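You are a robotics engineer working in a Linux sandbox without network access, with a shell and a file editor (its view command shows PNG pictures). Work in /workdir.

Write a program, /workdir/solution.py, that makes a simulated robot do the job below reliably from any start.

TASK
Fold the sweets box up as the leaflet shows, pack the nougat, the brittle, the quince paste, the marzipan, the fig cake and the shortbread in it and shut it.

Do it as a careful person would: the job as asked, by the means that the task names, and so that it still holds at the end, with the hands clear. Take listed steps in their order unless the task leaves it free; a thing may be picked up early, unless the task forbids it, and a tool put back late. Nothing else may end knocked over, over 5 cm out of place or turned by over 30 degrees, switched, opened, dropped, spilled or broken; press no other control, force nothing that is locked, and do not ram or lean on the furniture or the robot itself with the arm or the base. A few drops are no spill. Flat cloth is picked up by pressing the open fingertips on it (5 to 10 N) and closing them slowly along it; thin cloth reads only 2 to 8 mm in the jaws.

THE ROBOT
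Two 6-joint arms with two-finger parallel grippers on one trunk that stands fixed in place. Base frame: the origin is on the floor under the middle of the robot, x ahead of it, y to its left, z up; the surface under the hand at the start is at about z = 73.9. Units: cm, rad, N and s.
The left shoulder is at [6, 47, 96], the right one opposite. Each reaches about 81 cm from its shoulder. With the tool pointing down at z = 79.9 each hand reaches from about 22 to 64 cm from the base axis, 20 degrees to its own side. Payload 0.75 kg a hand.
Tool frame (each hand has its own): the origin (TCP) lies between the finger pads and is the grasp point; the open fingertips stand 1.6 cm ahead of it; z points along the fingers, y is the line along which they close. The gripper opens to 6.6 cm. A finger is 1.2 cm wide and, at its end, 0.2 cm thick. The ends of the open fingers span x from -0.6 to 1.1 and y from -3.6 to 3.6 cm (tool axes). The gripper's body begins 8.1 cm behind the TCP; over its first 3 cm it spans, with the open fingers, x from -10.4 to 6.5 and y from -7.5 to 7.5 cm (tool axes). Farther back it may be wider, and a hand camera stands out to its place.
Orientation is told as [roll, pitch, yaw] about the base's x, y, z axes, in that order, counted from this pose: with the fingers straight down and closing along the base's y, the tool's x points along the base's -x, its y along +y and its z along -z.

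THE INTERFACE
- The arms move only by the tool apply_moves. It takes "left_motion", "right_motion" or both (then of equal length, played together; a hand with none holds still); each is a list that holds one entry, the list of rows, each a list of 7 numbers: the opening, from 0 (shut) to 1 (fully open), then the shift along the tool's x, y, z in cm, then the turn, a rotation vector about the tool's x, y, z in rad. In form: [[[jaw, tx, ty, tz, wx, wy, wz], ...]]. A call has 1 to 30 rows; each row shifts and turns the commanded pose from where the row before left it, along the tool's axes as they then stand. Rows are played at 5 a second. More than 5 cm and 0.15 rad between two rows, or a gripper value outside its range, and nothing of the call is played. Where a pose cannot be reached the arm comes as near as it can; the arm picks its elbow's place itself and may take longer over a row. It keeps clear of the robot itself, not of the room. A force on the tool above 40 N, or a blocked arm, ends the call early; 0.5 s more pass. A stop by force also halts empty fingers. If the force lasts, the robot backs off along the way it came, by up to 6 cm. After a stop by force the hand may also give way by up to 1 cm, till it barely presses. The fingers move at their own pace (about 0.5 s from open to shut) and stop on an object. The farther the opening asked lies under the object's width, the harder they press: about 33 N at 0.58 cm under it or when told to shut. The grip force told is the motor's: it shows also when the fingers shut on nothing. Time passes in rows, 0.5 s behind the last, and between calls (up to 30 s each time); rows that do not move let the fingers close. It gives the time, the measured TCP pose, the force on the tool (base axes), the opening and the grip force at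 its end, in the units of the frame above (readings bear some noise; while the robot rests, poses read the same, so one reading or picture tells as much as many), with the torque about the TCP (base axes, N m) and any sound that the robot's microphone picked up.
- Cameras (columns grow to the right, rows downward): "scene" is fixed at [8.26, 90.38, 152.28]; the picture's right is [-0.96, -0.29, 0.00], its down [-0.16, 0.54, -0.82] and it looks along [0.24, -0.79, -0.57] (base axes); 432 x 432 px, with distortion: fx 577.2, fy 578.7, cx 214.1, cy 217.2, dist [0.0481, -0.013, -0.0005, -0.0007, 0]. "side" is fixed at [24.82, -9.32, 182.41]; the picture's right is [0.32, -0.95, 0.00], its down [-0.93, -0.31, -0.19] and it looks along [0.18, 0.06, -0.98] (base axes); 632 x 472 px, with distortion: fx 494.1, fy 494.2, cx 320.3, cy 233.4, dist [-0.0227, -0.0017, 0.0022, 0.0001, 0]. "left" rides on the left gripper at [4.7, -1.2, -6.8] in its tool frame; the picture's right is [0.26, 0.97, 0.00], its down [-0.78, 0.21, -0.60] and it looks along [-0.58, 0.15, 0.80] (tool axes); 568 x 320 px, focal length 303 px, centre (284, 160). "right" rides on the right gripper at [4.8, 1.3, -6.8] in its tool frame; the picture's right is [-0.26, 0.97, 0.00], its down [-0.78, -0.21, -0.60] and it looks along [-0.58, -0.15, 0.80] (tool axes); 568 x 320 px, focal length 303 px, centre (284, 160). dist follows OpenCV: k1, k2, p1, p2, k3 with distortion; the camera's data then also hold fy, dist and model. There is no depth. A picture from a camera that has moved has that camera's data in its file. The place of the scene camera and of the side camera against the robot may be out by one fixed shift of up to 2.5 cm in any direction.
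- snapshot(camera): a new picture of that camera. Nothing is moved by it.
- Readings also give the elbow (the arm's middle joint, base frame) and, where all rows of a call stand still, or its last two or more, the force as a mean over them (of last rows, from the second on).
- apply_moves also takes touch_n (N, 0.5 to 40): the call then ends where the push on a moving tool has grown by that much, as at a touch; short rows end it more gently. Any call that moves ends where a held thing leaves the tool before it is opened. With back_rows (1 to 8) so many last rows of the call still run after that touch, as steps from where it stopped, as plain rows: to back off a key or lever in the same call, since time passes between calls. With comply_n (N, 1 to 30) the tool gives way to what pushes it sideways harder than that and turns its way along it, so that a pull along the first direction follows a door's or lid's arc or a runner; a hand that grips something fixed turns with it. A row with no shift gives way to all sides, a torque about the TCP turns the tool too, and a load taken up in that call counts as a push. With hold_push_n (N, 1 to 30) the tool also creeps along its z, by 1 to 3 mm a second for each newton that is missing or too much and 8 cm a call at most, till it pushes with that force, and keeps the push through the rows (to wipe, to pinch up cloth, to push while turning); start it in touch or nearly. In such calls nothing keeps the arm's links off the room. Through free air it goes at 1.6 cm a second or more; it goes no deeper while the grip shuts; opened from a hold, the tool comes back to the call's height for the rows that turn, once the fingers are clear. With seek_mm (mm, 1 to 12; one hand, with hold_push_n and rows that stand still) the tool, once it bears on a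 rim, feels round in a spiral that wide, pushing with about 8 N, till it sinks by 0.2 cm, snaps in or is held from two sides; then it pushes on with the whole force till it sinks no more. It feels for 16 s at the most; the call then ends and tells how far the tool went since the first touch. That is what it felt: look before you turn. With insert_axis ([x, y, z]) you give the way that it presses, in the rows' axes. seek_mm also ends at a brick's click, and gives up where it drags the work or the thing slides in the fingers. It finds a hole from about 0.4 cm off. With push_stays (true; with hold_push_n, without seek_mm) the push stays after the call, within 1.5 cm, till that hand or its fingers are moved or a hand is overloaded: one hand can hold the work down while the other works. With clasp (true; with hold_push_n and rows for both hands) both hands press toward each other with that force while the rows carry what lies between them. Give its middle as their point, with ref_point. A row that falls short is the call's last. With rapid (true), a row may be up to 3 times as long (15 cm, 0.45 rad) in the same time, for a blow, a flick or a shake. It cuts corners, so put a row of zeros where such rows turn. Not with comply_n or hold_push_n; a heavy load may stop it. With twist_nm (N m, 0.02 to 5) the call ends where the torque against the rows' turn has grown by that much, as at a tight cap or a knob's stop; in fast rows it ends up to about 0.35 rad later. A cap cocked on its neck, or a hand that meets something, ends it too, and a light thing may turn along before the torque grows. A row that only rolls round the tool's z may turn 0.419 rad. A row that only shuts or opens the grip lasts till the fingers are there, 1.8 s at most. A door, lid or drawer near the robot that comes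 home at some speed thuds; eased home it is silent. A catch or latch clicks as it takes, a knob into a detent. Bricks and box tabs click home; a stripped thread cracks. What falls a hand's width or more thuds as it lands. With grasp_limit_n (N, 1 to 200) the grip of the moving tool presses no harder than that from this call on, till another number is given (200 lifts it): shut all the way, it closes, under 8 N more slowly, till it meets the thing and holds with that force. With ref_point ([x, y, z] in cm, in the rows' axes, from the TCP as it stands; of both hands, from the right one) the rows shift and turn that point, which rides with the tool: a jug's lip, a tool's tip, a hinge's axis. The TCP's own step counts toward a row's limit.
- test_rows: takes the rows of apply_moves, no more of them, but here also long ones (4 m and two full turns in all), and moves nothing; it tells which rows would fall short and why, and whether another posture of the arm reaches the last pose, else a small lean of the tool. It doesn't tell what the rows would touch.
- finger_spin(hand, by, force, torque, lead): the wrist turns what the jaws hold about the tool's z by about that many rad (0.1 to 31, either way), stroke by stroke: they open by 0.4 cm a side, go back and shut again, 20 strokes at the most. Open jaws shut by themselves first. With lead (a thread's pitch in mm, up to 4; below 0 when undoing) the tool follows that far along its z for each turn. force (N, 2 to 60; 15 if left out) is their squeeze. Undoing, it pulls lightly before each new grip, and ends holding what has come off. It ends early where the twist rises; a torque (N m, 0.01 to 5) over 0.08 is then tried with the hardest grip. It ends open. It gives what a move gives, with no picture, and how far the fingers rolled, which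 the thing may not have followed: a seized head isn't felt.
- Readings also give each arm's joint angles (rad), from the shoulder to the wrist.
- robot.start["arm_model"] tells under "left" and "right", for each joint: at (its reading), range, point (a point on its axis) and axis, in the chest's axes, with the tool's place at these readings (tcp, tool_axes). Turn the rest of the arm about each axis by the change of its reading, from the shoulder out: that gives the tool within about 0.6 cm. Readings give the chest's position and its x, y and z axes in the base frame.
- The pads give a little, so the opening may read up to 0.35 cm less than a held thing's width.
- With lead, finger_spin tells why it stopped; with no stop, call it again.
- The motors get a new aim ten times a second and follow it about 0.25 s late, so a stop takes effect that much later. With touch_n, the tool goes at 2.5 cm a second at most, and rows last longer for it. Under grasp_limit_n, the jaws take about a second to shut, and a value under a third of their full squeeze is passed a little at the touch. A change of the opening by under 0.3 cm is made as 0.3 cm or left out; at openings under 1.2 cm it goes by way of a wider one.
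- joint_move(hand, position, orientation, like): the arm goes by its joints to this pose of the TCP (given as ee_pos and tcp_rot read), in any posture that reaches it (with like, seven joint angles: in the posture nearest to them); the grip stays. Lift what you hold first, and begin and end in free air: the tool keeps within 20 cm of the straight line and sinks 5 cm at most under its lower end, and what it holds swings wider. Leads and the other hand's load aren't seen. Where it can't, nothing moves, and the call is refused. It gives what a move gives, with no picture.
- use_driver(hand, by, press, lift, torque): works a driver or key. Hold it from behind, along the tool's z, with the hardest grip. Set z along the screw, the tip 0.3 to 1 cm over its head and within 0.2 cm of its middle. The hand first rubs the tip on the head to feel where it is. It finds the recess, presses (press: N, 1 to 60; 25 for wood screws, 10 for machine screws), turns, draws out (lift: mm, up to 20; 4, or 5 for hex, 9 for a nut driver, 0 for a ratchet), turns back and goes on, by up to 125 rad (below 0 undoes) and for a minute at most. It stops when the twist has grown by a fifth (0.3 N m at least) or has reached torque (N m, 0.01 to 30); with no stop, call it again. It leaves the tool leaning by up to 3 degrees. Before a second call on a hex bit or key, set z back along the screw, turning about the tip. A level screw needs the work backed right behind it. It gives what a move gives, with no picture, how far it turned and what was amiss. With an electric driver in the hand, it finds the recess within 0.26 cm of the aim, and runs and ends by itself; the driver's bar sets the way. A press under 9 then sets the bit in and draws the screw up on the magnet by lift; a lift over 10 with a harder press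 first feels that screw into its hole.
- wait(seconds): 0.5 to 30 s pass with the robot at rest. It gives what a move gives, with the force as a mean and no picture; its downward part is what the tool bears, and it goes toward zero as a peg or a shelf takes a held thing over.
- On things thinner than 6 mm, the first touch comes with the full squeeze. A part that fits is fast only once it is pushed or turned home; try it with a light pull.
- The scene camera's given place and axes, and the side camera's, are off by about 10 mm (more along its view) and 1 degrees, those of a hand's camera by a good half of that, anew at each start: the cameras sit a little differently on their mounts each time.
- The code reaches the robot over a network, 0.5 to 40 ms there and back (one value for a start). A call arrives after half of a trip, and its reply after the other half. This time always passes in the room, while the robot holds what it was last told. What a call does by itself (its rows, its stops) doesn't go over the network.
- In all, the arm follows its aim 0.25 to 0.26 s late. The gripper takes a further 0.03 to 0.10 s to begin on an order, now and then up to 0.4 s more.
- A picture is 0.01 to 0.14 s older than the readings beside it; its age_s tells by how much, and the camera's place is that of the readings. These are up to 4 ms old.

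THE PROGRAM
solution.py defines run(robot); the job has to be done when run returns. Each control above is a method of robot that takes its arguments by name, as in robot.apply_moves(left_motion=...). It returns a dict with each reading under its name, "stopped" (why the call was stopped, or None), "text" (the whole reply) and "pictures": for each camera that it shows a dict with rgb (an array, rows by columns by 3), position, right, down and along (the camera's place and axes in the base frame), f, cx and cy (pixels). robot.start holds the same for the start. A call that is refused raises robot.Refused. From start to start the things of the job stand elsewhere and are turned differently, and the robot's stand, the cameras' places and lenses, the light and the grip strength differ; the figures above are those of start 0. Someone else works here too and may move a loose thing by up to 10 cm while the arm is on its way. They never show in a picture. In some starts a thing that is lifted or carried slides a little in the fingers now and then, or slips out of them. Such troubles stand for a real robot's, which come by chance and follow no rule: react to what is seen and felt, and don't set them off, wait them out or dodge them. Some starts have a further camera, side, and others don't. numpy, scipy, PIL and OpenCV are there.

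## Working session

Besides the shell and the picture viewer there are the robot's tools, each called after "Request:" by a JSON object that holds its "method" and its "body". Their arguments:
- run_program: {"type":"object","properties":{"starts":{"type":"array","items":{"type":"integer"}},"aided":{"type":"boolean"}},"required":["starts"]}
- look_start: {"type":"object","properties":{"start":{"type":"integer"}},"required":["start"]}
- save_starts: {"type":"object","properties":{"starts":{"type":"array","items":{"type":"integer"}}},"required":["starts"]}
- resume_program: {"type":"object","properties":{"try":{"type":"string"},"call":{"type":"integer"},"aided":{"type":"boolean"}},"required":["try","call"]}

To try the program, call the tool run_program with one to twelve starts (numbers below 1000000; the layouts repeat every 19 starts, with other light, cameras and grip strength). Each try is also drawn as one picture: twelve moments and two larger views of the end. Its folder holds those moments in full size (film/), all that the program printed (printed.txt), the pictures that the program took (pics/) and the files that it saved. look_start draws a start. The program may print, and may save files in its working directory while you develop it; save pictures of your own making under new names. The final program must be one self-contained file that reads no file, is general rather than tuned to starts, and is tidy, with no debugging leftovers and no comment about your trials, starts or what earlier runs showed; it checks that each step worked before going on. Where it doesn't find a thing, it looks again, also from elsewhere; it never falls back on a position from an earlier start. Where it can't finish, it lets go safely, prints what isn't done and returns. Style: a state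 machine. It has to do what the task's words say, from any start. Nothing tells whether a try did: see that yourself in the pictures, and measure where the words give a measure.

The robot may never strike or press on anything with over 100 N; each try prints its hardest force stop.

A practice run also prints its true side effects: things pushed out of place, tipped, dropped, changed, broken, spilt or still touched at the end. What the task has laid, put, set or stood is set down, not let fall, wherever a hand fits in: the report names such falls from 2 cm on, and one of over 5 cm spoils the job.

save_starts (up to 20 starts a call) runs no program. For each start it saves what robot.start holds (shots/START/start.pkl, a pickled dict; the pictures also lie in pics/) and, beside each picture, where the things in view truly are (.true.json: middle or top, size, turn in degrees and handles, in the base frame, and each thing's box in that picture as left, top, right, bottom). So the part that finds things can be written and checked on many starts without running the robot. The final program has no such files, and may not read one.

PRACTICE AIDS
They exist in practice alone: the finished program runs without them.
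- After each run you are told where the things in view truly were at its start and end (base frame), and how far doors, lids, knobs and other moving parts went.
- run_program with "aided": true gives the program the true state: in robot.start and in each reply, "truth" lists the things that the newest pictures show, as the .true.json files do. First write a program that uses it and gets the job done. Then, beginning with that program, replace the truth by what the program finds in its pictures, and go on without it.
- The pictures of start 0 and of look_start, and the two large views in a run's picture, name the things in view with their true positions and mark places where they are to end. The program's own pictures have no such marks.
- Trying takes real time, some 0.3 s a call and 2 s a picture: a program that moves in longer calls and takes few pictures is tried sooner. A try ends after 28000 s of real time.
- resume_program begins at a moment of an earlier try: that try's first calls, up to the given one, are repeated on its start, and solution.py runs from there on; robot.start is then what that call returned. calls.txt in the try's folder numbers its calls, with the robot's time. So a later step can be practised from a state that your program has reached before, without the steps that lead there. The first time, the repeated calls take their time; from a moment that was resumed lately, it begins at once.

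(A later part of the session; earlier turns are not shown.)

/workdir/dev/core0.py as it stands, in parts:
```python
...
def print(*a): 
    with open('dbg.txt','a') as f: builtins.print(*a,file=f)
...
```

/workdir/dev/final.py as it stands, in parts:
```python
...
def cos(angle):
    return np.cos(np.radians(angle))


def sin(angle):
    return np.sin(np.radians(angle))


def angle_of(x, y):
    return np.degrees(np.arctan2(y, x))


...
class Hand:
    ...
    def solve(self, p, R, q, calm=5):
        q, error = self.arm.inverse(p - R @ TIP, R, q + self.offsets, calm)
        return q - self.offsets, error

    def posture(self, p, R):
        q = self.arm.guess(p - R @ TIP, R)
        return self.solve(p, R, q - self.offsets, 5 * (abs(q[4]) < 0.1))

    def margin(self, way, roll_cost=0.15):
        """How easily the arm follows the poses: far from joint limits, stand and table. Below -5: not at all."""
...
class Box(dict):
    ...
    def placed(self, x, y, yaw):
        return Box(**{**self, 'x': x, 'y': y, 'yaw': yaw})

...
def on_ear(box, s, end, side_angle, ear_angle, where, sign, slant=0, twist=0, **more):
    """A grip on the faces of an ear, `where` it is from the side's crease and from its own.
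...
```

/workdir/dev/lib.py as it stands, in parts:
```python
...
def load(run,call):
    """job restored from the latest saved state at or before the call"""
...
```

```bash
cd /workdir; for s in 1027 1028 1029 1030 1032 1033 1034 1031; do echo "## $s"; grep -n -B6 -A3 "!!!" runs/113_start$s/dbg.txt | cut -c1-200 | head -$([ $s = 1033 -o $s = 1031 ] && echo 0 || echo 30); done; for s in 1027 1028 1029 1030 1031 1032 1034; do echo "## $s"; grep -A8 "=== ('fold_side'" runs/113_start$s/dbg.txt | grep "fold_side.pinch\|_run_code.fold_side\|fold_side.wait" | head -4 | cut -c1-150;  grep -B1 "=== ('fold_side'" runs/113_start$s/dbg.txt | grep fit | head -2; done; cat dev/pics.py; sed -n 1,60p dev/lib.py
```

```text
## 1027
549-518 803s _run_code.pack l[-0.2 -3.8  0.9]e[ 0.  -0.   0.2] F[-4  7  3] j2.88 g4.7 
550-519 807s _run_code.pack l[-0.2 19.9 10.9]e[-0.  -0.3  0.3] F[ 3 -4 -3] j3.89 g0.0 
551-520 808s jump.swing r[ -8.3 -20.2  25.9] F[-2 -1 -2] j6.59 g0.1 
552-   fit 521 q0.07 n12 d0.5 x=29.1 y=-14.7 y=2.6 | TRUE  
553-   fit 521 q0.86 n103 d0.3 x=30.3 y=-31.8 y=-6.5 | TRUE  
554-   sweet 521 brittle [ 25.3 -34.3   0.3] 98 s0.01
555:!!! pack brittle: the brittle is not in its place
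556-522 810s jump.swing r[  4.2 -15.8  23.9] F[-2  0  1] j6.59 g0.1 
557-523 812s let_go.release l[-7.1 38.8 14. ]e[ 0.  -0.2  0.2] F[ 3 -4 -2] j6.59 g0.1 
558-524 813s let_go.rise l[-7.1 39.1 20.4]e[0.  0.  0.4] F[ 0  0 -3] j6.59 g0.1 
## 1028
## 1029
253-252 395s _run_code.curl l[-6.1 42.5 18.9]e[-0.1 -0.1  0.4] F[ 4 -2 -2] j6.57 g0.0 
254-253 396s _run_code.curl r[-2.1 -2.5  0.7]e[-0.1  0.   0.2] F[-4 -1 12] j0.0 g24.3 
255-254 398s picture.rise r[-2.3 -2.7 22.7]e[-0.3 -0.2 -0.1] F[ 0  0 -3] j6.6 g0.0 
256-255 400s jump.swing r[-11.6  11.7  25.9] F[-3 -4 -2] j6.6 g0.2 
257-   fit 256 q0.85 n158 d3.8 x=38.8 y=-25.2 y=-1.2 fw=32.4 iw=1.0 | TRUE  
258-=== ('crease',) call 256 sim 400 real 1070 at 01:00:30 pics 38
259:!!! crease: the right hand cannot reach
260-257 402s jump.swing r[ -5.5 -22.8  24.1] F[ 4 -1  1] j6.6 g0.0 
261-258 403s let_go.rise l[-7.9 42.7 20.2]e[-0.2 -0.   0.2] F[ 1  0 -3] j6.57 g0.0 
262-259 405s jump.swing l[-8.1 61.  20.3] F[ 1  0 -2] j6.57 g0.0 
## 1030
346-341 527s press_home.bear l[-3.   8.6  5.1]e[-0.   0.  -0.3] F[ 2 -3 21] j0.0 g17.8 
347-342 528s press_home.bear l[-3.   8.6  5.1]e[-0.1  0.  -0.3] F[ 5 -8 22] j0.0 g17.9 
348-343 529s roll_in.press_home l[-3.   8.6  5.1]e[-0.1  0.  -0.3] F[ 4 -8 21] j0.0 g18.3 
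349-344 530s press_home.bear l[-3.   8.7  5. ]e[-0.1  0.  -0.3] F[  6 -12  27] j0.0 g17.4 
350-345 531s press_home.bear l[-3.   8.7  5. ]e[-0.1  0.1 -0.4] F[  7 -12  28] j0.0 g17.7 
351-346 532s press_home.bear l[-3.   8.5  5.4]e[-0.  -0.1 -0. ] F[ 0 -1  1] j0.0 g0.1 stopped in row 2 (left hand): the force on the tool passed its limit at 42 N (the readings are from after the stop
352:!!! roll_in: apply_moves ended early: stopped in row 2 (left hand): the force on the tool passed its limit at 42 N (the readings are from after the stop); the commanded pose is now the measured on
353-347 534s let_go.release r[9.7 7.8 8.3]e[0.5 0.1 1. ] F[ 0  0 -3] j0.0 g18.0 
354-348 536s let_go.rise r[ 9.4  7.6 25.1]e[ 0.2 -0.   1.1] F[ 1  2 -3] j0.0 g18.2 
355-349 538s jump.swing r[ -0.8 -33.9  24.6] F[4 0 1] j0.0 g18.1 
## 1032
343-338 517s press_home.bear l[-3.1  8.7  5.2]e[-0.1  0.  -0.2] F[  6 -10  28] j0.0 g25.0 
344-339 518s press_home.bear l[-3.1  8.7  5.1]e[-0.1  0.1 -0.3] F[ 5 -9 31] j0.0 g24.4 
345-340 519s roll_in.press_home l[-3.1  8.7  5.1]e[-0.1  0.1 -0.3] F[ 6 -8 30] j0.0 g24.8 
346-341 521s _run_code.roll_in r[ 7.2 10.1  4.6]e[-0.1 -0.7 -0.8] F[ 0 -4 -8] j0.0 g27.0 
347-342 522s roll_in.release r[6.5 9.3 4.9]e[-3.1  2.4 -2.6] F[ 12  26 -26] j0.0 g26.1 
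348-343 523s roll_in.rise r[6.5 9.3 4.9]e[-3.2  2.3 -9.1] F[ 0  0 -2] j0.0 g26.4 stopped in row 2 (right hand): the force on the tool passed its limit at 40 N (the readings are from after the stop); t
349:!!! roll_in: apply_moves ended early: stopped in row 2 (right hand): the force on the tool passed its limit at 40 N (the readings are from after the stop); the commanded pose is now the measured o
350-344 525s let_go.release r[6.9 8.1 7.2]e[-1.6  1.8  0.5] F[ 0  2 -5] j0.0 g26.3 
351-345 526s let_go.rise r[ 8.5  6.3 25.3]e[-0.1 -0.   1.3] F[ 0  1 -3] j0.0 g25.5 
352-346 528s jump.swing r[ -0.7 -34.4  24.7] F[ 4 -1  1] j0.0 g25.2 
--
607-565 870s _run_code.pack l[17.9 39.   0.8]e[0.1 0.1 0.2] F[0 0 2] j6.2 g0.1 
608-566 873s _run_code.pack l[17.9 39.   0.7]e[0.1 0.1 0.1] F[ 2 -2  5] j3.9 g7.0 
609-567 879s _run_code.pack l[-5.6  4.5  3.2]e[-0.4  0.  -0.2] F[-1  1  1] j3.9 g7.0 
610-568 880s pack.trim l[-5.   4.3  3.4]e[ 0.2 -0.   0. ] F[-3 11  0] j3.9 g5.9 
611-569 880s pack.trim l[-5.   4.6  3. ]e[ 0.1  0.3 -0.4] F[  4 -12  -2] j3.9 g6.0 
612-570 882s _run_code.pack l[-5.1  4.9  1.1]e[-0.   0.6  0.4] F[-2  7  2] j3.9 g6.8  left hand out of reach, approached as far as the arm can: row 4 (row 4: the arm would meet the robot's body; short
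613:!!! pack shortbread: apply_moves ended early: out of reach
614-571 883s jump.swing r[ -6.2 -31.9  23.8] F[-3  0 -2] j6.58 g0.1 
615-572 885s let_go.release l[-4.9  5.3  5.5]e[ 0.3 -0.4  0.4] F[  4 -11  -2] j6.6 g0.1 
616-573 886s let_go.rise l[-5.   5.7 20.9]e[ 0.1 -0.   0.9] F[-3  9 -2] j6.6 g0.0 
## 1033
## 1034
485-466 743s hover.trim l[ 5.6 25.7  3.4]e[ 0.1 -0.3  0.1] F[-1  3  2] j6.0 g0.1 
486-   sweet 467 nougat [31.3 11.8  0. ] 163 s0.82
487-468 745s _run_code.pack l[ 5.7 25.7  0.7]e[ 0.2 -0.3  0. ] F[-2  2  3] j6.0 g0.1 
488-469 746s _run_code.pack l[ 5.6 25.6  0.7]e[ 0.1 -0.4  0. ] F[-1  1  1] j3.73 g6.3 
489-470 748s _run_code.pack l[ 0.6 19.5  4. ]e[-1.1 24.   0.6] F[-2  5  1] j3.65 g5.1  left hand out of reach, approached as far as the arm can: row 5 (row 5: the arm would meet the robot's body; shor
490-471 750s _run_code.pack l[ 5.6 25.1  1.3]e[ 0.3 -0.8  0.6] F[-1  3  2] j3.65 g5.0 
491:!!! pack nougat: apply_moves ended early: out of reach
492-472 752s jump.swing r[ -9.  -32.1  24.1] F[ 0  0 -3] j6.58 g0.1 
493-473 753s let_go.release l[ 4.  26.2  4.6]e[ 0.3 -0.8  0.5] F[ 2 -4 -3] j6.55 g0.1 
494-474 755s let_go.rise l[ 3.9 26.6 20.5]e[ 0.1 -0.5  0.5] F[ 0 -1 -4] j6.55 g0.1 
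## 1031
## 1027
77 94s fold_side.pinch r[-11.5 -12.    2.2]e[ 0.1 -0.2 -0.1] F[ 2 -2  1] j0.22 g24.1 
78 100s _run_code.fold_side r[ -9.2 -13.4   0.5]e[-0.  -0.6 -0.5] F[-6 -6  7] j0.22 g24.2 
79 106s _run_code.fold_side 
80 110s _run_code.fold_side r[-10.4 -13.3   1.6]e[ 0.  -0.5  0. ] F[ 3 -1  0] j0.22 g23.9 
   fit 72 q0.99 n137 d0.9 x=41.9 y=-24.1 y=6.2 nbe=47.7 | TRUE  
   fit 183 q0.98 n185 d1.1 x=35.5 y=-25.6 y=15.6 fbe=52.9 | TRUE  
## 1028
74 93s fold_side.pinch r[-11.4 -12.    2.5]e[ 0.2 -0.1  0.1] F[ 2 -2  2] j0.19 g33.4 
75 98s _run_code.fold_side r[ -9.1 -13.4   0.5]e[ 0.  -0.6 -0.5] F[-6 -5  4] j0.19 g33.4 
76 105s _run_code.fold_side 
165 243s fold_side.pinch r[ 11.6 -11.8   2.5]e[ 0.1 -0.   0. ] F[3 1 2] j0.19 g33.4 
   fit 68 q0.99 n140 d0.9 x=41.3 y=-24.4 y=6.5 nbe=48.9 | TRUE  
   fit 159 q0.92 n141 d2.1 x=35.6 y=-25.6 y=15.3 fbe=50.9 | TRUE  
## 1029
74 94s fold_side.pinch r[-11.5 -11.9   2.5]e[ 0.  -0.1 -0. ] F[ 2 -1  0] j0.2 g31.1 
75 99s _run_code.fold_side r[ -9.2 -13.6   0.6]e[-0.  -0.8 -0.5] F[-7 -3  8] j0.2 g30.9 
76 106s _run_code.fold_side 
77 109s _run_code.fold_side r[-10.2 -13.5   1.6]e[ 0.2 -0.7  0.1] F[ 4 -3  0] j0.2 g31.1 
   fit 70 q0.99 n137 d1.0 x=42.1 y=-24.0 y=5.1 nbe=50.4 | TRUE  
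   fit 156 q0.95 n141 d4.2 x=35.5 y=-25.4 y=15.6 fbe=51.2 | TRUE  
## 1030
90 111s fold_side.pinch r[-11.5 -11.8   2.4]e[ 0.  -0.  -0.1] F[ 1 -2  6] j0.21 g23.0 
91 117s _run_code.fold_side r[ -9.4 -13.2   0.6]e[-0.2 -0.4 -0.5] F[-6 -5 10] j0.22 g23.4 
92 123s _run_code.fold_side 
184 265s fold_side.pinch r[ 11.7 -11.6   2.5]e[0.2 0.1 0. ] F[0 0 3] j0.2 g22.3 
   fit 84 q0.99 n137 d0.9 x=41.5 y=-24.5 y=8.6 nbe=50.3 | TRUE  
   fit 179 q0.96 n165 d1.1 x=35.5 y=-25.4 y=15.6 fbe=51.8 | TRUE  
## 1031
103 128s fold_side.pinch r[-11.2 -11.9   2.4]e[ 0.3 -0.1 -0. ] F[ 1 -1  3] j0.19 g31.2 
104 134s _run_code.fold_side r[ -9.  -14.1   0.4]e[ 0.3 -1.2 -0.7] F[-6 -7  6] j0.04 g31.3 
   fit 99 q0.99 n152 d0.9 x=42.9 y=-24.3 y=5.1 nbe=50.8 | TRUE  
## 1032
88 108s fold_side.pinch r[-11.3 -11.9   2.6]e[ 0.3 -0.1  0.2] F[ 0 -1  2] j0.18 g33.2 
89 113s _run_code.fold_side r[ -8.9 -13.7   0.6]e[ 0.4 -0.8 -0.5] F[-4 -6  1] j0.19 g32.9 
90 120s _run_code.fold_side 
181 258s fold_side.pinch r[ 11.4 -12.1   2.4]e[-0.1 -0.3 -0. ] F[0 0 6] j0.19 g33.0 
   fit 82 q0.94 n139 d1.1 x=42.6 y=-24.3 y=10.8 nbe=49.2 | TRUE  
   fit 175 q0.91 n171 d2.1 x=35.3 y=-25.6 y=15.8 fbe=48.9 | TRUE  
## 1034
73 94s fold_side.pinch r[-11.4 -11.9   2.4]e[ 0.2 -0.1 -0. ] F[ 0 -1  1] j0.17 g33.1 
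74 100s _run_code.fold_side r[ -9.  -13.7   0.5]e[ 0.2 -0.9 -0.6] F[-4 -5  5] j0.2 g33.6 
75 107s _run_code.fold_side 
76 110s _run_code.fold_side r[-10.1 -13.6   1.6]e[ 0.3 -0.7  0.1] F[ 5 -4  1] j0.2 g33.1 
   fit 68 q0.99 n159 d1.0 x=41.7 y=-24.3 y=5.4 nbe=49.8 | TRUE  
   fit 160 q0.98 n187 d1.1 x=35.5 y=-25.3 y=15.3 fbe=52.4 | TRUE  
"""python3 dev/pics.py run:call ... -> view/a.png"""
import sys,pickle,glob,cv2,numpy as np
ims=[]
for a in sys.argv[1:]:
    r,c=a.split(':'); d=glob.glob(f'/workdir/runs/{r}')[0]
    for k in c.split(','):
        im=pickle.load(open(f'{d}/snaps/{k}.pkl','rb'))['pic']['rgb'].copy(); cv2.putText(im,f'{r}:{k}',(4,14),0,.5,(255,0,0),1); ims.append(im)
while len(ims)%2: ims.append(ims[0]*0)
cv2.imwrite('/workdir/view/a.png',np.vstack([np.hstack(ims[i:i+2]) for i in range(0,len(ims),2)])[...,::-1])
import sys,pickle,glob,cv2,numpy as np,importlib
sys.path.insert(0,'/workdir/dev')
import final as F
from final import *
np.set_printoptions(precision=2, suppress=True, linewidth=220, legacy='1.25')
TRUE = {'near': 'right', 'far': 'left'}
def true_name(k):
    n = ' '.join(TRUE.get(x, x) for x in k.split()); return 'lid flap' if k == 'flap' else n.replace('wing', 'lid wing')
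class R0:
    def __init__(s,start): s.start=start
def load(run,call):
    """job restored from the latest saved state at or before the call"""
    d=f'/workdir/runs/{run}'; ns=sorted(int(p.split('/')[-1][:-4]) for p in glob.glob(d+'/states/*.pkl'))
    saved=pickle.load(open(f'{d}/states/{max(n for n in ns if n<=call)}.pkl','rb'))
    job=Job(R0({**saved['reply'],'arm_model':saved['model']})); job.box=Box(**saved['box']); job.state=saved['state']
    for h in (job.left,job.right):
        vars(h).update(saved[h.name])
        if 'cam'+h.name in saved: c=job.cameras[h.name]=Camera.__new__(Camera); vars(c).update(saved['cam'+h.name],hand=h)
    return job
def snap(run,call): return pickle.load(open(f'/workdir/runs/{run}/snaps/{call}.pkl','rb'))
NOM={}
def nominal(run,name):
    if (run,name) not in NOM:
        j=load(run,0); h=getattr(j,name); p,R=h.pose(); pic=[snap(run,n) for n in (1,2) if snap(run,n)['cam']==name][0]['pic']
        NOM[run,name]=R.T@(pic['position']-TABLE-p),np.array([pic['right'],pic['down'],pic['along']])@R
    return NOM[run,name]
def joints(job,run,s):
    place,axes=nominal(run,s['cam']); pic=s['pic']; R=np.array([pic['right'],pic['down'],pic['along']]).T@axes
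    u,_,v=np.linalg.svd(R); R=u@v; p=pic['position']-TABLE-R@place-R@TIP; arm=getattr(job,s['cam']).arm
    return arm.inverse(p,R,arm.guess(p,R))[0]
def view(job,run,call):
    s=snap(run,call); return View(job.cameras[s['cam']],s['pic']['rgb'],joints(job,run,s),6.59),s['truth']
def sheet(ims,cols=2,name='a'):
    ims=list(ims)
    while len(ims)%cols: ims.append(ims[0]*0)
    cv2.imwrite(f'/workdir/view/{name}.png',np.vstack([np.hstack(ims[i:i+cols]) for i in range(0,len(ims),cols)])[...,::-1])
def card_im(v): return np.dstack([np.clip(-v.cardness,0,1),np.clip(v.cardness,0,1),0*v.cardness]).__mul__(255).astype(np.uint8)
```

```bash
cd /workdir; python3 dev/pics.py 113_start1031:99,113,115,117 113_start1027:521; sed -n 535,600p runs/113_start1027/dbg.txt | cut -c1-190; python3 - <<'E'
import cv2,glob,numpy as np
fs=sorted(glob.glob('/workdir/runs/113_start1031/film/*')); print(fs)
E
```

```text
   sweet 505 fig cake [54.8 16.1  0. ] 11 s0.58
   sweet 505 shortbread [58.3 24.   0. ] 18 s0.54
506 786s jump.swing l[18.6 39.7  9.7] F[-1  0  2] j6.59 g0.0 
   sweet 507 brittle [46.7 32.8  0. ] 30 s0.83
508 788s jump.swing l[23.8 43.5  8.3] F[ 4 -2 -3] j6.59 g0.1 
509 789s close_in.hover l[23.7 43.4  4. ]e[-0.2  0.3  0.7] F[-2  0  2] j5.18 g0.0 
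510 790s hover.trim l[23.8 43.4  3.3]e[-0.1  0.4 -0. ] F[-3  2  2] j5.18 g0.1 
511 791s hover.trim l[23.9 42.9  3.3]e[ 0.  -0.2 -0. ] F[-4  2  1] j5.18 g0.1 
   sweet 512 brittle [46.9 33.   0. ] 30 s0.56
513 792s _run_code.pack l[23.9 42.7  0.6]e[ 0.1 -0.3 -0. ] F[-2  1  3] j5.18 g0.1 
514 794s _run_code.pack l[24.  42.7  0.6]e[ 0.2 -0.4 -0.1] F[-1  0  2] j2.92 g4.9 
515 800s _run_code.pack l[-0.3 -3.7  3. ]e[-0.1  0.1 -0.4] F[-2  4  2] j2.88 g4.3 
516 801s pack.trim l[-0.2 -3.7  3.1]e[-0.1  0.1 -0.3] F[-1  4 -2] j2.88 g4.0 
517 802s pack.trim l[-0.3 -3.7  3. ]e[-0.1  0.1 -0.4] F[ 4 -9 -2] j2.88 g4.6 
518 803s _run_code.pack l[-0.2 -3.8  0.9]e[ 0.  -0.   0.2] F[-4  7  3] j2.88 g4.7 
519 807s _run_code.pack l[-0.2 19.9 10.9]e[-0.  -0.3  0.3] F[ 3 -4 -3] j3.89 g0.0 
520 808s jump.swing r[ -8.3 -20.2  25.9] F[-2 -1 -2] j6.59 g0.1 
   fit 521 q0.07 n12 d0.5 x=29.1 y=-14.7 y=2.6 | TRUE  
   fit 521 q0.86 n103 d0.3 x=30.3 y=-31.8 y=-6.5 | TRUE  
   sweet 521 brittle [ 25.3 -34.3   0.3] 98 s0.01
!!! pack brittle: the brittle is not in its place
522 810s jump.swing r[  4.2 -15.8  23.9] F[-2  0  1] j6.59 g0.1 
523 812s let_go.release l[-7.1 38.8 14. ]e[ 0.  -0.2  0.2] F[ 3 -4 -2] j6.59 g0.1 
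524 813s let_go.rise l[-7.1 39.1 20.4]e[0.  0.  0.4] F[ 0  0 -3] j6.59 g0.1 
525 814s jump.swing l[-5.9 67.4 20.4] F[ 4 -2  0] j6.59 g0.1 
=== ('pack', 'brittle') call 525 sim 814 real 2223 at 01:19:44 pics 60
526 816s jump.swing r[ -8.2 -20.1  26.1] F[2 0 2] j6.59 g0.1 
   fit 527 q0.68 n160 d0.2 x=30.1 y=-32.1 y=-5.8 | TRUE  
528 817s hover.rise r[ -8.3 -19.7  26. ]e[-0.2 -0.   0.3] F[ 3 -1  3] j4.0 g0.0 
529 821s jump.swing r[10.3 -1.2 12. ] F[-4 -3  1] j4.0 g0.0 
530 822s pinch.hover r[10.3 -1.2  7.2]e[-0.  -0.2  0. ] F[1 0 2] j4.0 g0.0 
531 822s hover.trim r[10.3 -1.1  7. ]e[ 0.  -0.1 -0.1] F[-4 -2  1] j4.0 g0.0 
532 823s hover.trim r[10.4 -0.9  7.2]e[0.1 0.  0.1] F[ 0  0 -3] j4.0 g0.1 
533 825s take_side.pinch r[10.2 -0.9  2.2]e[0.1 0.1 0. ] F[-1 -1  4] j0.22 g24.4 
534 830s bring.take_side r[10.9 20.1  2.4]e[-0.2 -0.2 -0.2] F[-4 -3  1] j0.22 g23.8 
535 830s take_side.trim r[11.  20.4  2.4]e[-0.1  0.1 -0.1] F[-5 -3  0] j0.22 g24.3 
536 832s bring.release r[10.3 -0.8  9.3]e[-0.2  0.1 -0.3] F[ 2  1 -2] j4.0 g0.0 
537 834s picture.rise r[10.4 -0.9 23.9]e[-0.1  0.1 -0.2] F[ 1  0 -2] j6.59 g0.1 
538 837s jump.swing r[ -7.9 -19.9  26.3] F[4 2 2] j6.59 g0.0 
   fit 539 q0.75 n167 d0.2 x=32.8 y=-14.7 y=14.1 | TRUE  
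   sweet 539 brittle [ 22.2 -25.1   0.3] 101 s-0.01
540 840s jump.swing l[-8.1 12.1 19.6] F[-3  9 -1] j6.59 g0.1 
   sweet 541 brittle [38.1 -4.9  0.3] 148 s0.03
542 841s jump.swing l[-3.7 15.5 19.3] F[ 4 -9  0] j6.59 g0.1 
   sweet 543 brittle [33.1 -3.2  0.3] 104 s0.14
544 843s jump.swing l[ 0.4 18.3 24.6] F[ 1 -2 -2] j6.59 g0.0 
   sweet 545 nougat [32.6 -0.1  0. ] 110 s0.17
   sweet 545 brittle [32.7 -0.3  0. ] 104 s0.82
   sweet 545 quince paste [52.2  7.7  0. ] 173 s0.76
   sweet 545 marzipan [59.3 24.1  0. ] 18 s0.14
   sweet 545 fig cake [55.1 15.9  0. ] 11 s0.51
   sweet 545 shortbread [58.7 23.8  0. ] 19 s0.52
546 846s jump.swing l[ 1.2 19.5  9.6] F[-1 -1  2] j6.59 g0.2 
   sweet 547 brittle [32.4 -0.6  0. ] 104 s0.84
548 848s jump.swing l[ 3.  13.7  8. ] F[ 3 -5 -2] j6.59 g0.1 
549 849s close_in.hover l[ 3.1 13.6  3.6]e[ 0.1 -0.2  0.3] F[-2  3  2] j5.18 g0.1 
550 850s hover.trim l[ 2.8 13.6  3.5]e[-0.1 -0.3  0.2] F[0 0 2] j5.18 g0.1 
551 850s hover.trim l[ 3.  13.9  3.2]e[-0.   0.1 -0.1] F[0 2 2] j5.18 g0.0 
   sweet 552 brittle [32.6 -1.1  0. ] 104 s0.62
553 852s _run_code.pack l[ 3.1 13.9  0.7]e[0.  0.1 0. ] F[-3  3  4] j5.18 g0.2 
554 854s _run_code.pack l[ 2.7 13.8  0.7]e[-0.3 -0.1  0. ] F[-2  2  5] j2.95 g3.7 
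555 857s _run_code.pack l[-0.2 -3.5  2.9]e[-0.1  0.3 -0.5] F[-3  6  2] j2.92 g3.5 
556 858s pack.trim l[ 0.  -3.8  3.4]e[ 0.2  0.  -0. ] F[ 0 -1 -3] j2.92 g3.2 
557 859s pack.trim l[ 0.  -3.7  2.9]e[ 0.1  0.2 -0.5] F[ 3 -7 -3] j2.92 g3.6 
558 860s _run_code.pack l[ 0.2 -3.9  1.2]e[0.4 0.  0.5] F[-3  7  5] j2.92 g3.4 
559 864s _run_code.pack l[ 0.2 20.1 11.3]e[ 0.4 -0.1  0.3] F[ 2 -4 -2] j4.0 g0.0 
['/workdir/runs/113_start1031/film/00_0s.png', '/workdir/runs/113_start1031/film/01_17s.png', '/workdir/runs/113_start1031/film/02_28s.png', '/workdir/runs/113_start1031/film/03_45s.png', '/workdir/runs/113_start1031/film/04_65s.png', '/workdir/runs/113_start1031/film/05_84s.png', '/workdir/runs/113_start1031/film/06_95s.png', '/workdir/runs/113_start1031/film/07_114s.png', '/workdir/runs/113_start1031/film/08_135s.png', '/workdir/runs/113_start1031/film/09_160s.png', '/workdir/runs/113_start1031/film/10_181s.png', '/workdir/runs/113_start1031/film/11_204s.png']
```

View /workdir/view/a.png

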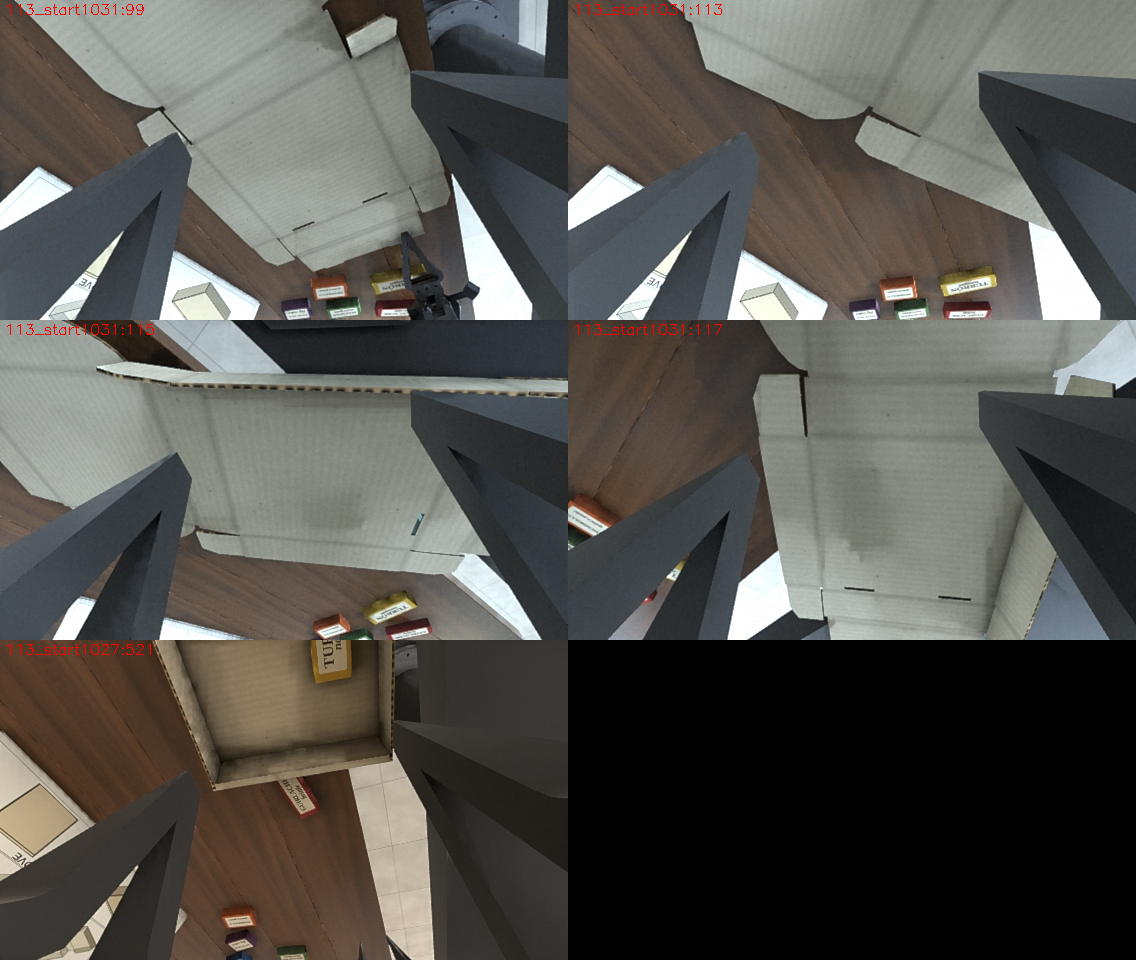

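View /workdir/runs/113_start1031/film.png

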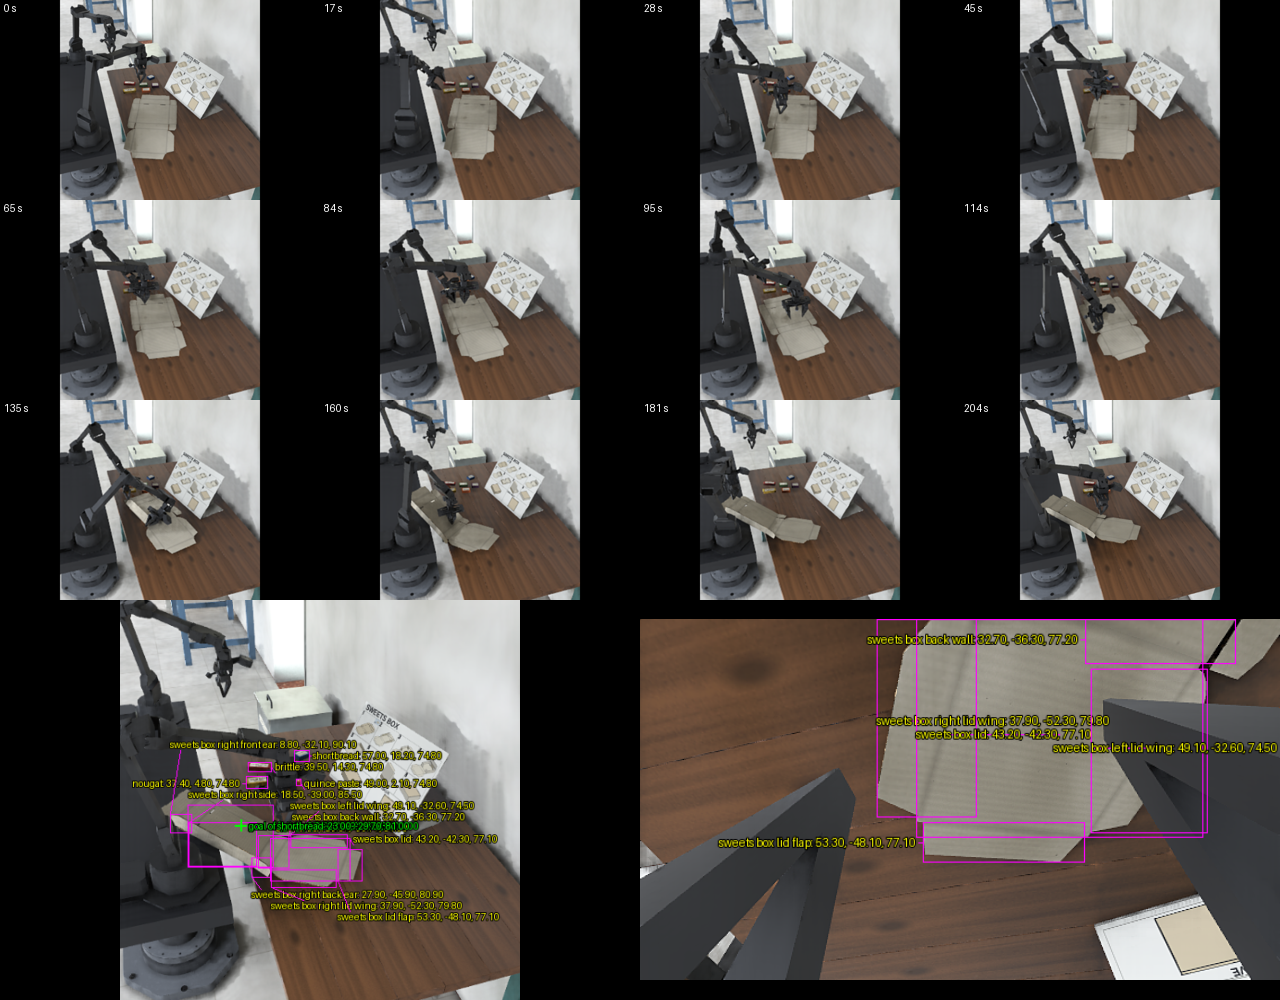

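```bash
cd /workdir/dev; cat > r1.py <<'E'
from lib import *
import time
job=load('113_start1033',68); box=job.box; hand=job.right
def way_for(box,s,side_angle,ear_angle,slantf=1):
    where=(1.4,3.0); slant=angle_of(sin(side_angle),cos(side_angle)*sin(ear_angle))*slantf
    def way(sign):
        rising=[on_ear(box,s,-1,side_angle+t*(88-side_angle),ear_angle*(1-t),where,sign,slant*(1-t),-12*t) for t in np.linspace(0,1,5)]
        return rising+[on_ear(box,s,-1,a,0,where,sign,0,-12*(a<115)) for a in np.linspace(97,138,7)]
    return way
print(box.pose, box['near back ear'])
w=way_for(box,-1,0,44)
for sign in (1,-1):
    W=w(sign); print(sign,[round(hand.margin(W[:k]),2) for k in range(1,13)])
    q,e=hand.posture(W[0]['p'],W[0]['R'])
    for p in W:
        q,e=hand.solve(p['p'],p['R'],q); print('  ',q,round(e,2))
print(hand.arm.low,hand.arm.high)
t=time.time()
for ear in (38,44,50):
  for yaw in (3,7,11):
    print('ear',ear,'yaw',yaw)
    for y in (-26,-24.5,-23):
        print('   y',y,[round(max(hand.margin(way_for(box.placed(x,y,yaw),-1,0,ear)(s)) for s in (1,-1)),2) for x in (39.5,40.5,41.5,42.5,43.5,44.5)])
print(time.time()-t)
E
python3 r1.py
```

```text
[ 41.   -24.63   3.72] 44.245968767823136
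1 [0.5, 0.43, 0.38, 0.32, -10.14, -10.14, -10.14, -10.14, -10.14, -10.14, -10.14, -10.14]
   [-0.21  0.46  2.43  1.06  0.89 -1.26] 0.0
   [-0.31  0.53  2.49  1.28  0.93 -1.19] 0.01
   [-0.27  0.45  2.62  1.59  0.8  -0.97] 0.01
   [ 0.01  0.25  2.67  1.75  0.4  -0.34] 0.01
   [0.3  0.23 2.45 0.09 0.41 1.91] 0.76
   [0.31 0.31 2.31 0.03 0.63 1.97] 0.0
   [0.29 0.37 2.21 0.05 0.78 1.94] 0.0
   [0.27 0.44 2.11 0.07 0.93 1.92] 0.0
   [0.26 0.53 2.01 0.08 1.07 1.69] 0.0
   [0.25 0.61 1.9  0.09 1.21 1.68] 0.0
   [0.24 0.69 1.8  0.09 1.35 1.68] 0.0
   [0.23 0.78 1.7  0.1  1.48 1.67] 0.0
-1 [0.44, 0.15, 0.1, 0.07, -13.26, -13.26, -13.26, -13.26, -13.26, -13.26, -13.26, -13.26]
   [-0.22  0.46  2.45  1.07  0.88  1.86] 0.0
   [-0.31  0.52  2.51  1.29  0.93  1.93] 0.01
   [-0.26  0.44  2.64  1.61  0.8   2.16] 0.01
   [0.05 0.24 2.68 1.77 0.39 2.81] 0.01
   [ 0.39  0.24  2.44  3.01 -0.44  2.21] 0.47
   [ 0.33  0.31  2.3   3.04 -0.66  2.  ] 3.96
   [ 0.31  0.38  2.2   3.04 -0.82  1.96] 5.23
   [ 0.29  0.45  2.09  3.04 -0.97  1.94] 6.15
   [ 0.28  0.53  1.99  3.04 -1.11  1.71] 6.87
   [ 0.27  0.61  1.89  3.04 -1.25  1.7 ] 7.44
   [ 0.26  0.7   1.78  3.04 -1.39  1.69] 7.89
   [ 0.25  0.78  1.68  3.04 -1.52  1.68] 8.26
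[-3.05 -1.82  0.03 -3.05 -1.83 -3.05] [3.05 1.22 3.11 3.05 2.2  3.05]
ear 38 yaw 3
   y -26 [-10.15, -10.24, -10.15, -0.12, -0.11, -0.11]
   y -24.5 [-10.45, -10.25, -10.16, -0.14, -0.14, -0.13]
   y -23 [-10.78, -10.56, -10.24, -0.17, -0.16, -0.15]
ear 38 yaw 7
   y -26 [-10.17, -10.1, -0.08, -0.08, -0.07, -0.06]
   y -24.5 [-10.18, -10.11, -0.1, -0.1, -0.09, -0.08]
   y -23 [-10.19, -10.11, -0.12, -0.12, -0.11, -0.1]
ear 38 yaw 11
   y -26 [-0.06, -0.05, -0.05, -0.04, -0.03, -0.03]
   y -24.5 [-0.08, -0.07, -0.06, -0.05, -0.05, -0.04]
   y -23 [-0.09, -0.09, -0.08, -0.07, -0.06, -0.05]
ear 44 yaw 3
   y -26 [-0.12, -10.21, -10.12, 0.04, 0.04, 0.03]
   y -24.5 [-10.36, -10.14, -10.13, 0.01, 0.01, -0.0]
   y -23 [-10.47, -10.42, -10.11, -0.01, -0.02, -0.03]
ear 44 yaw 7
   y -26 [-10.15, 0.06, 0.07, 0.08, 0.06, 0.05]
   y -24.5 [-10.15, 0.05, 0.05, 0.05, 0.04, 0.02]
   y -23 [-10.16, 0.02, 0.03, 0.02, 0.01, -0.0]
ear 44 yaw 11
   y -26 [0.1, 0.1, 0.11, 0.09, 0.08, 0.06]
   y -24.5 [0.08, 0.09, 0.09, 0.07, 0.06, 0.04]
   y -23 [0.06, 0.07, 0.06, 0.05, 0.03, 0.02]
ear 50 yaw 3
   y -26 [-0.07, -10.18, 0.04, 0.04, 0.05, 0.03]
   y -24.5 [-10.27, -10.19, -10.1, 0.02, 0.02, 0.01]
   y -23 [-10.59, -10.27, -0.01, 0.0, -0.01, -0.02]
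ear 50 yaw 7
   y -26 [-10.13, 0.07, 0.08, 0.09, 0.07, 0.06]
   y -24.5 [-10.13, 0.06, 0.06, 0.06, 0.05, 0.03]
   y -23 [-10.13, 0.03, 0.04, 0.03, 0.02, 0.01]
ear 50 yaw 11
   y -26 [0.1, 0.11, 0.12, 0.1, 0.08, 0.07]
   y -24.5 [0.09, 0.09, 0.09, 0.08, 0.06, 0.05]
   y -23 [0.07, 0.08, 0.07, 0.06, 0.04, 0.02]
6.275994062423706
```

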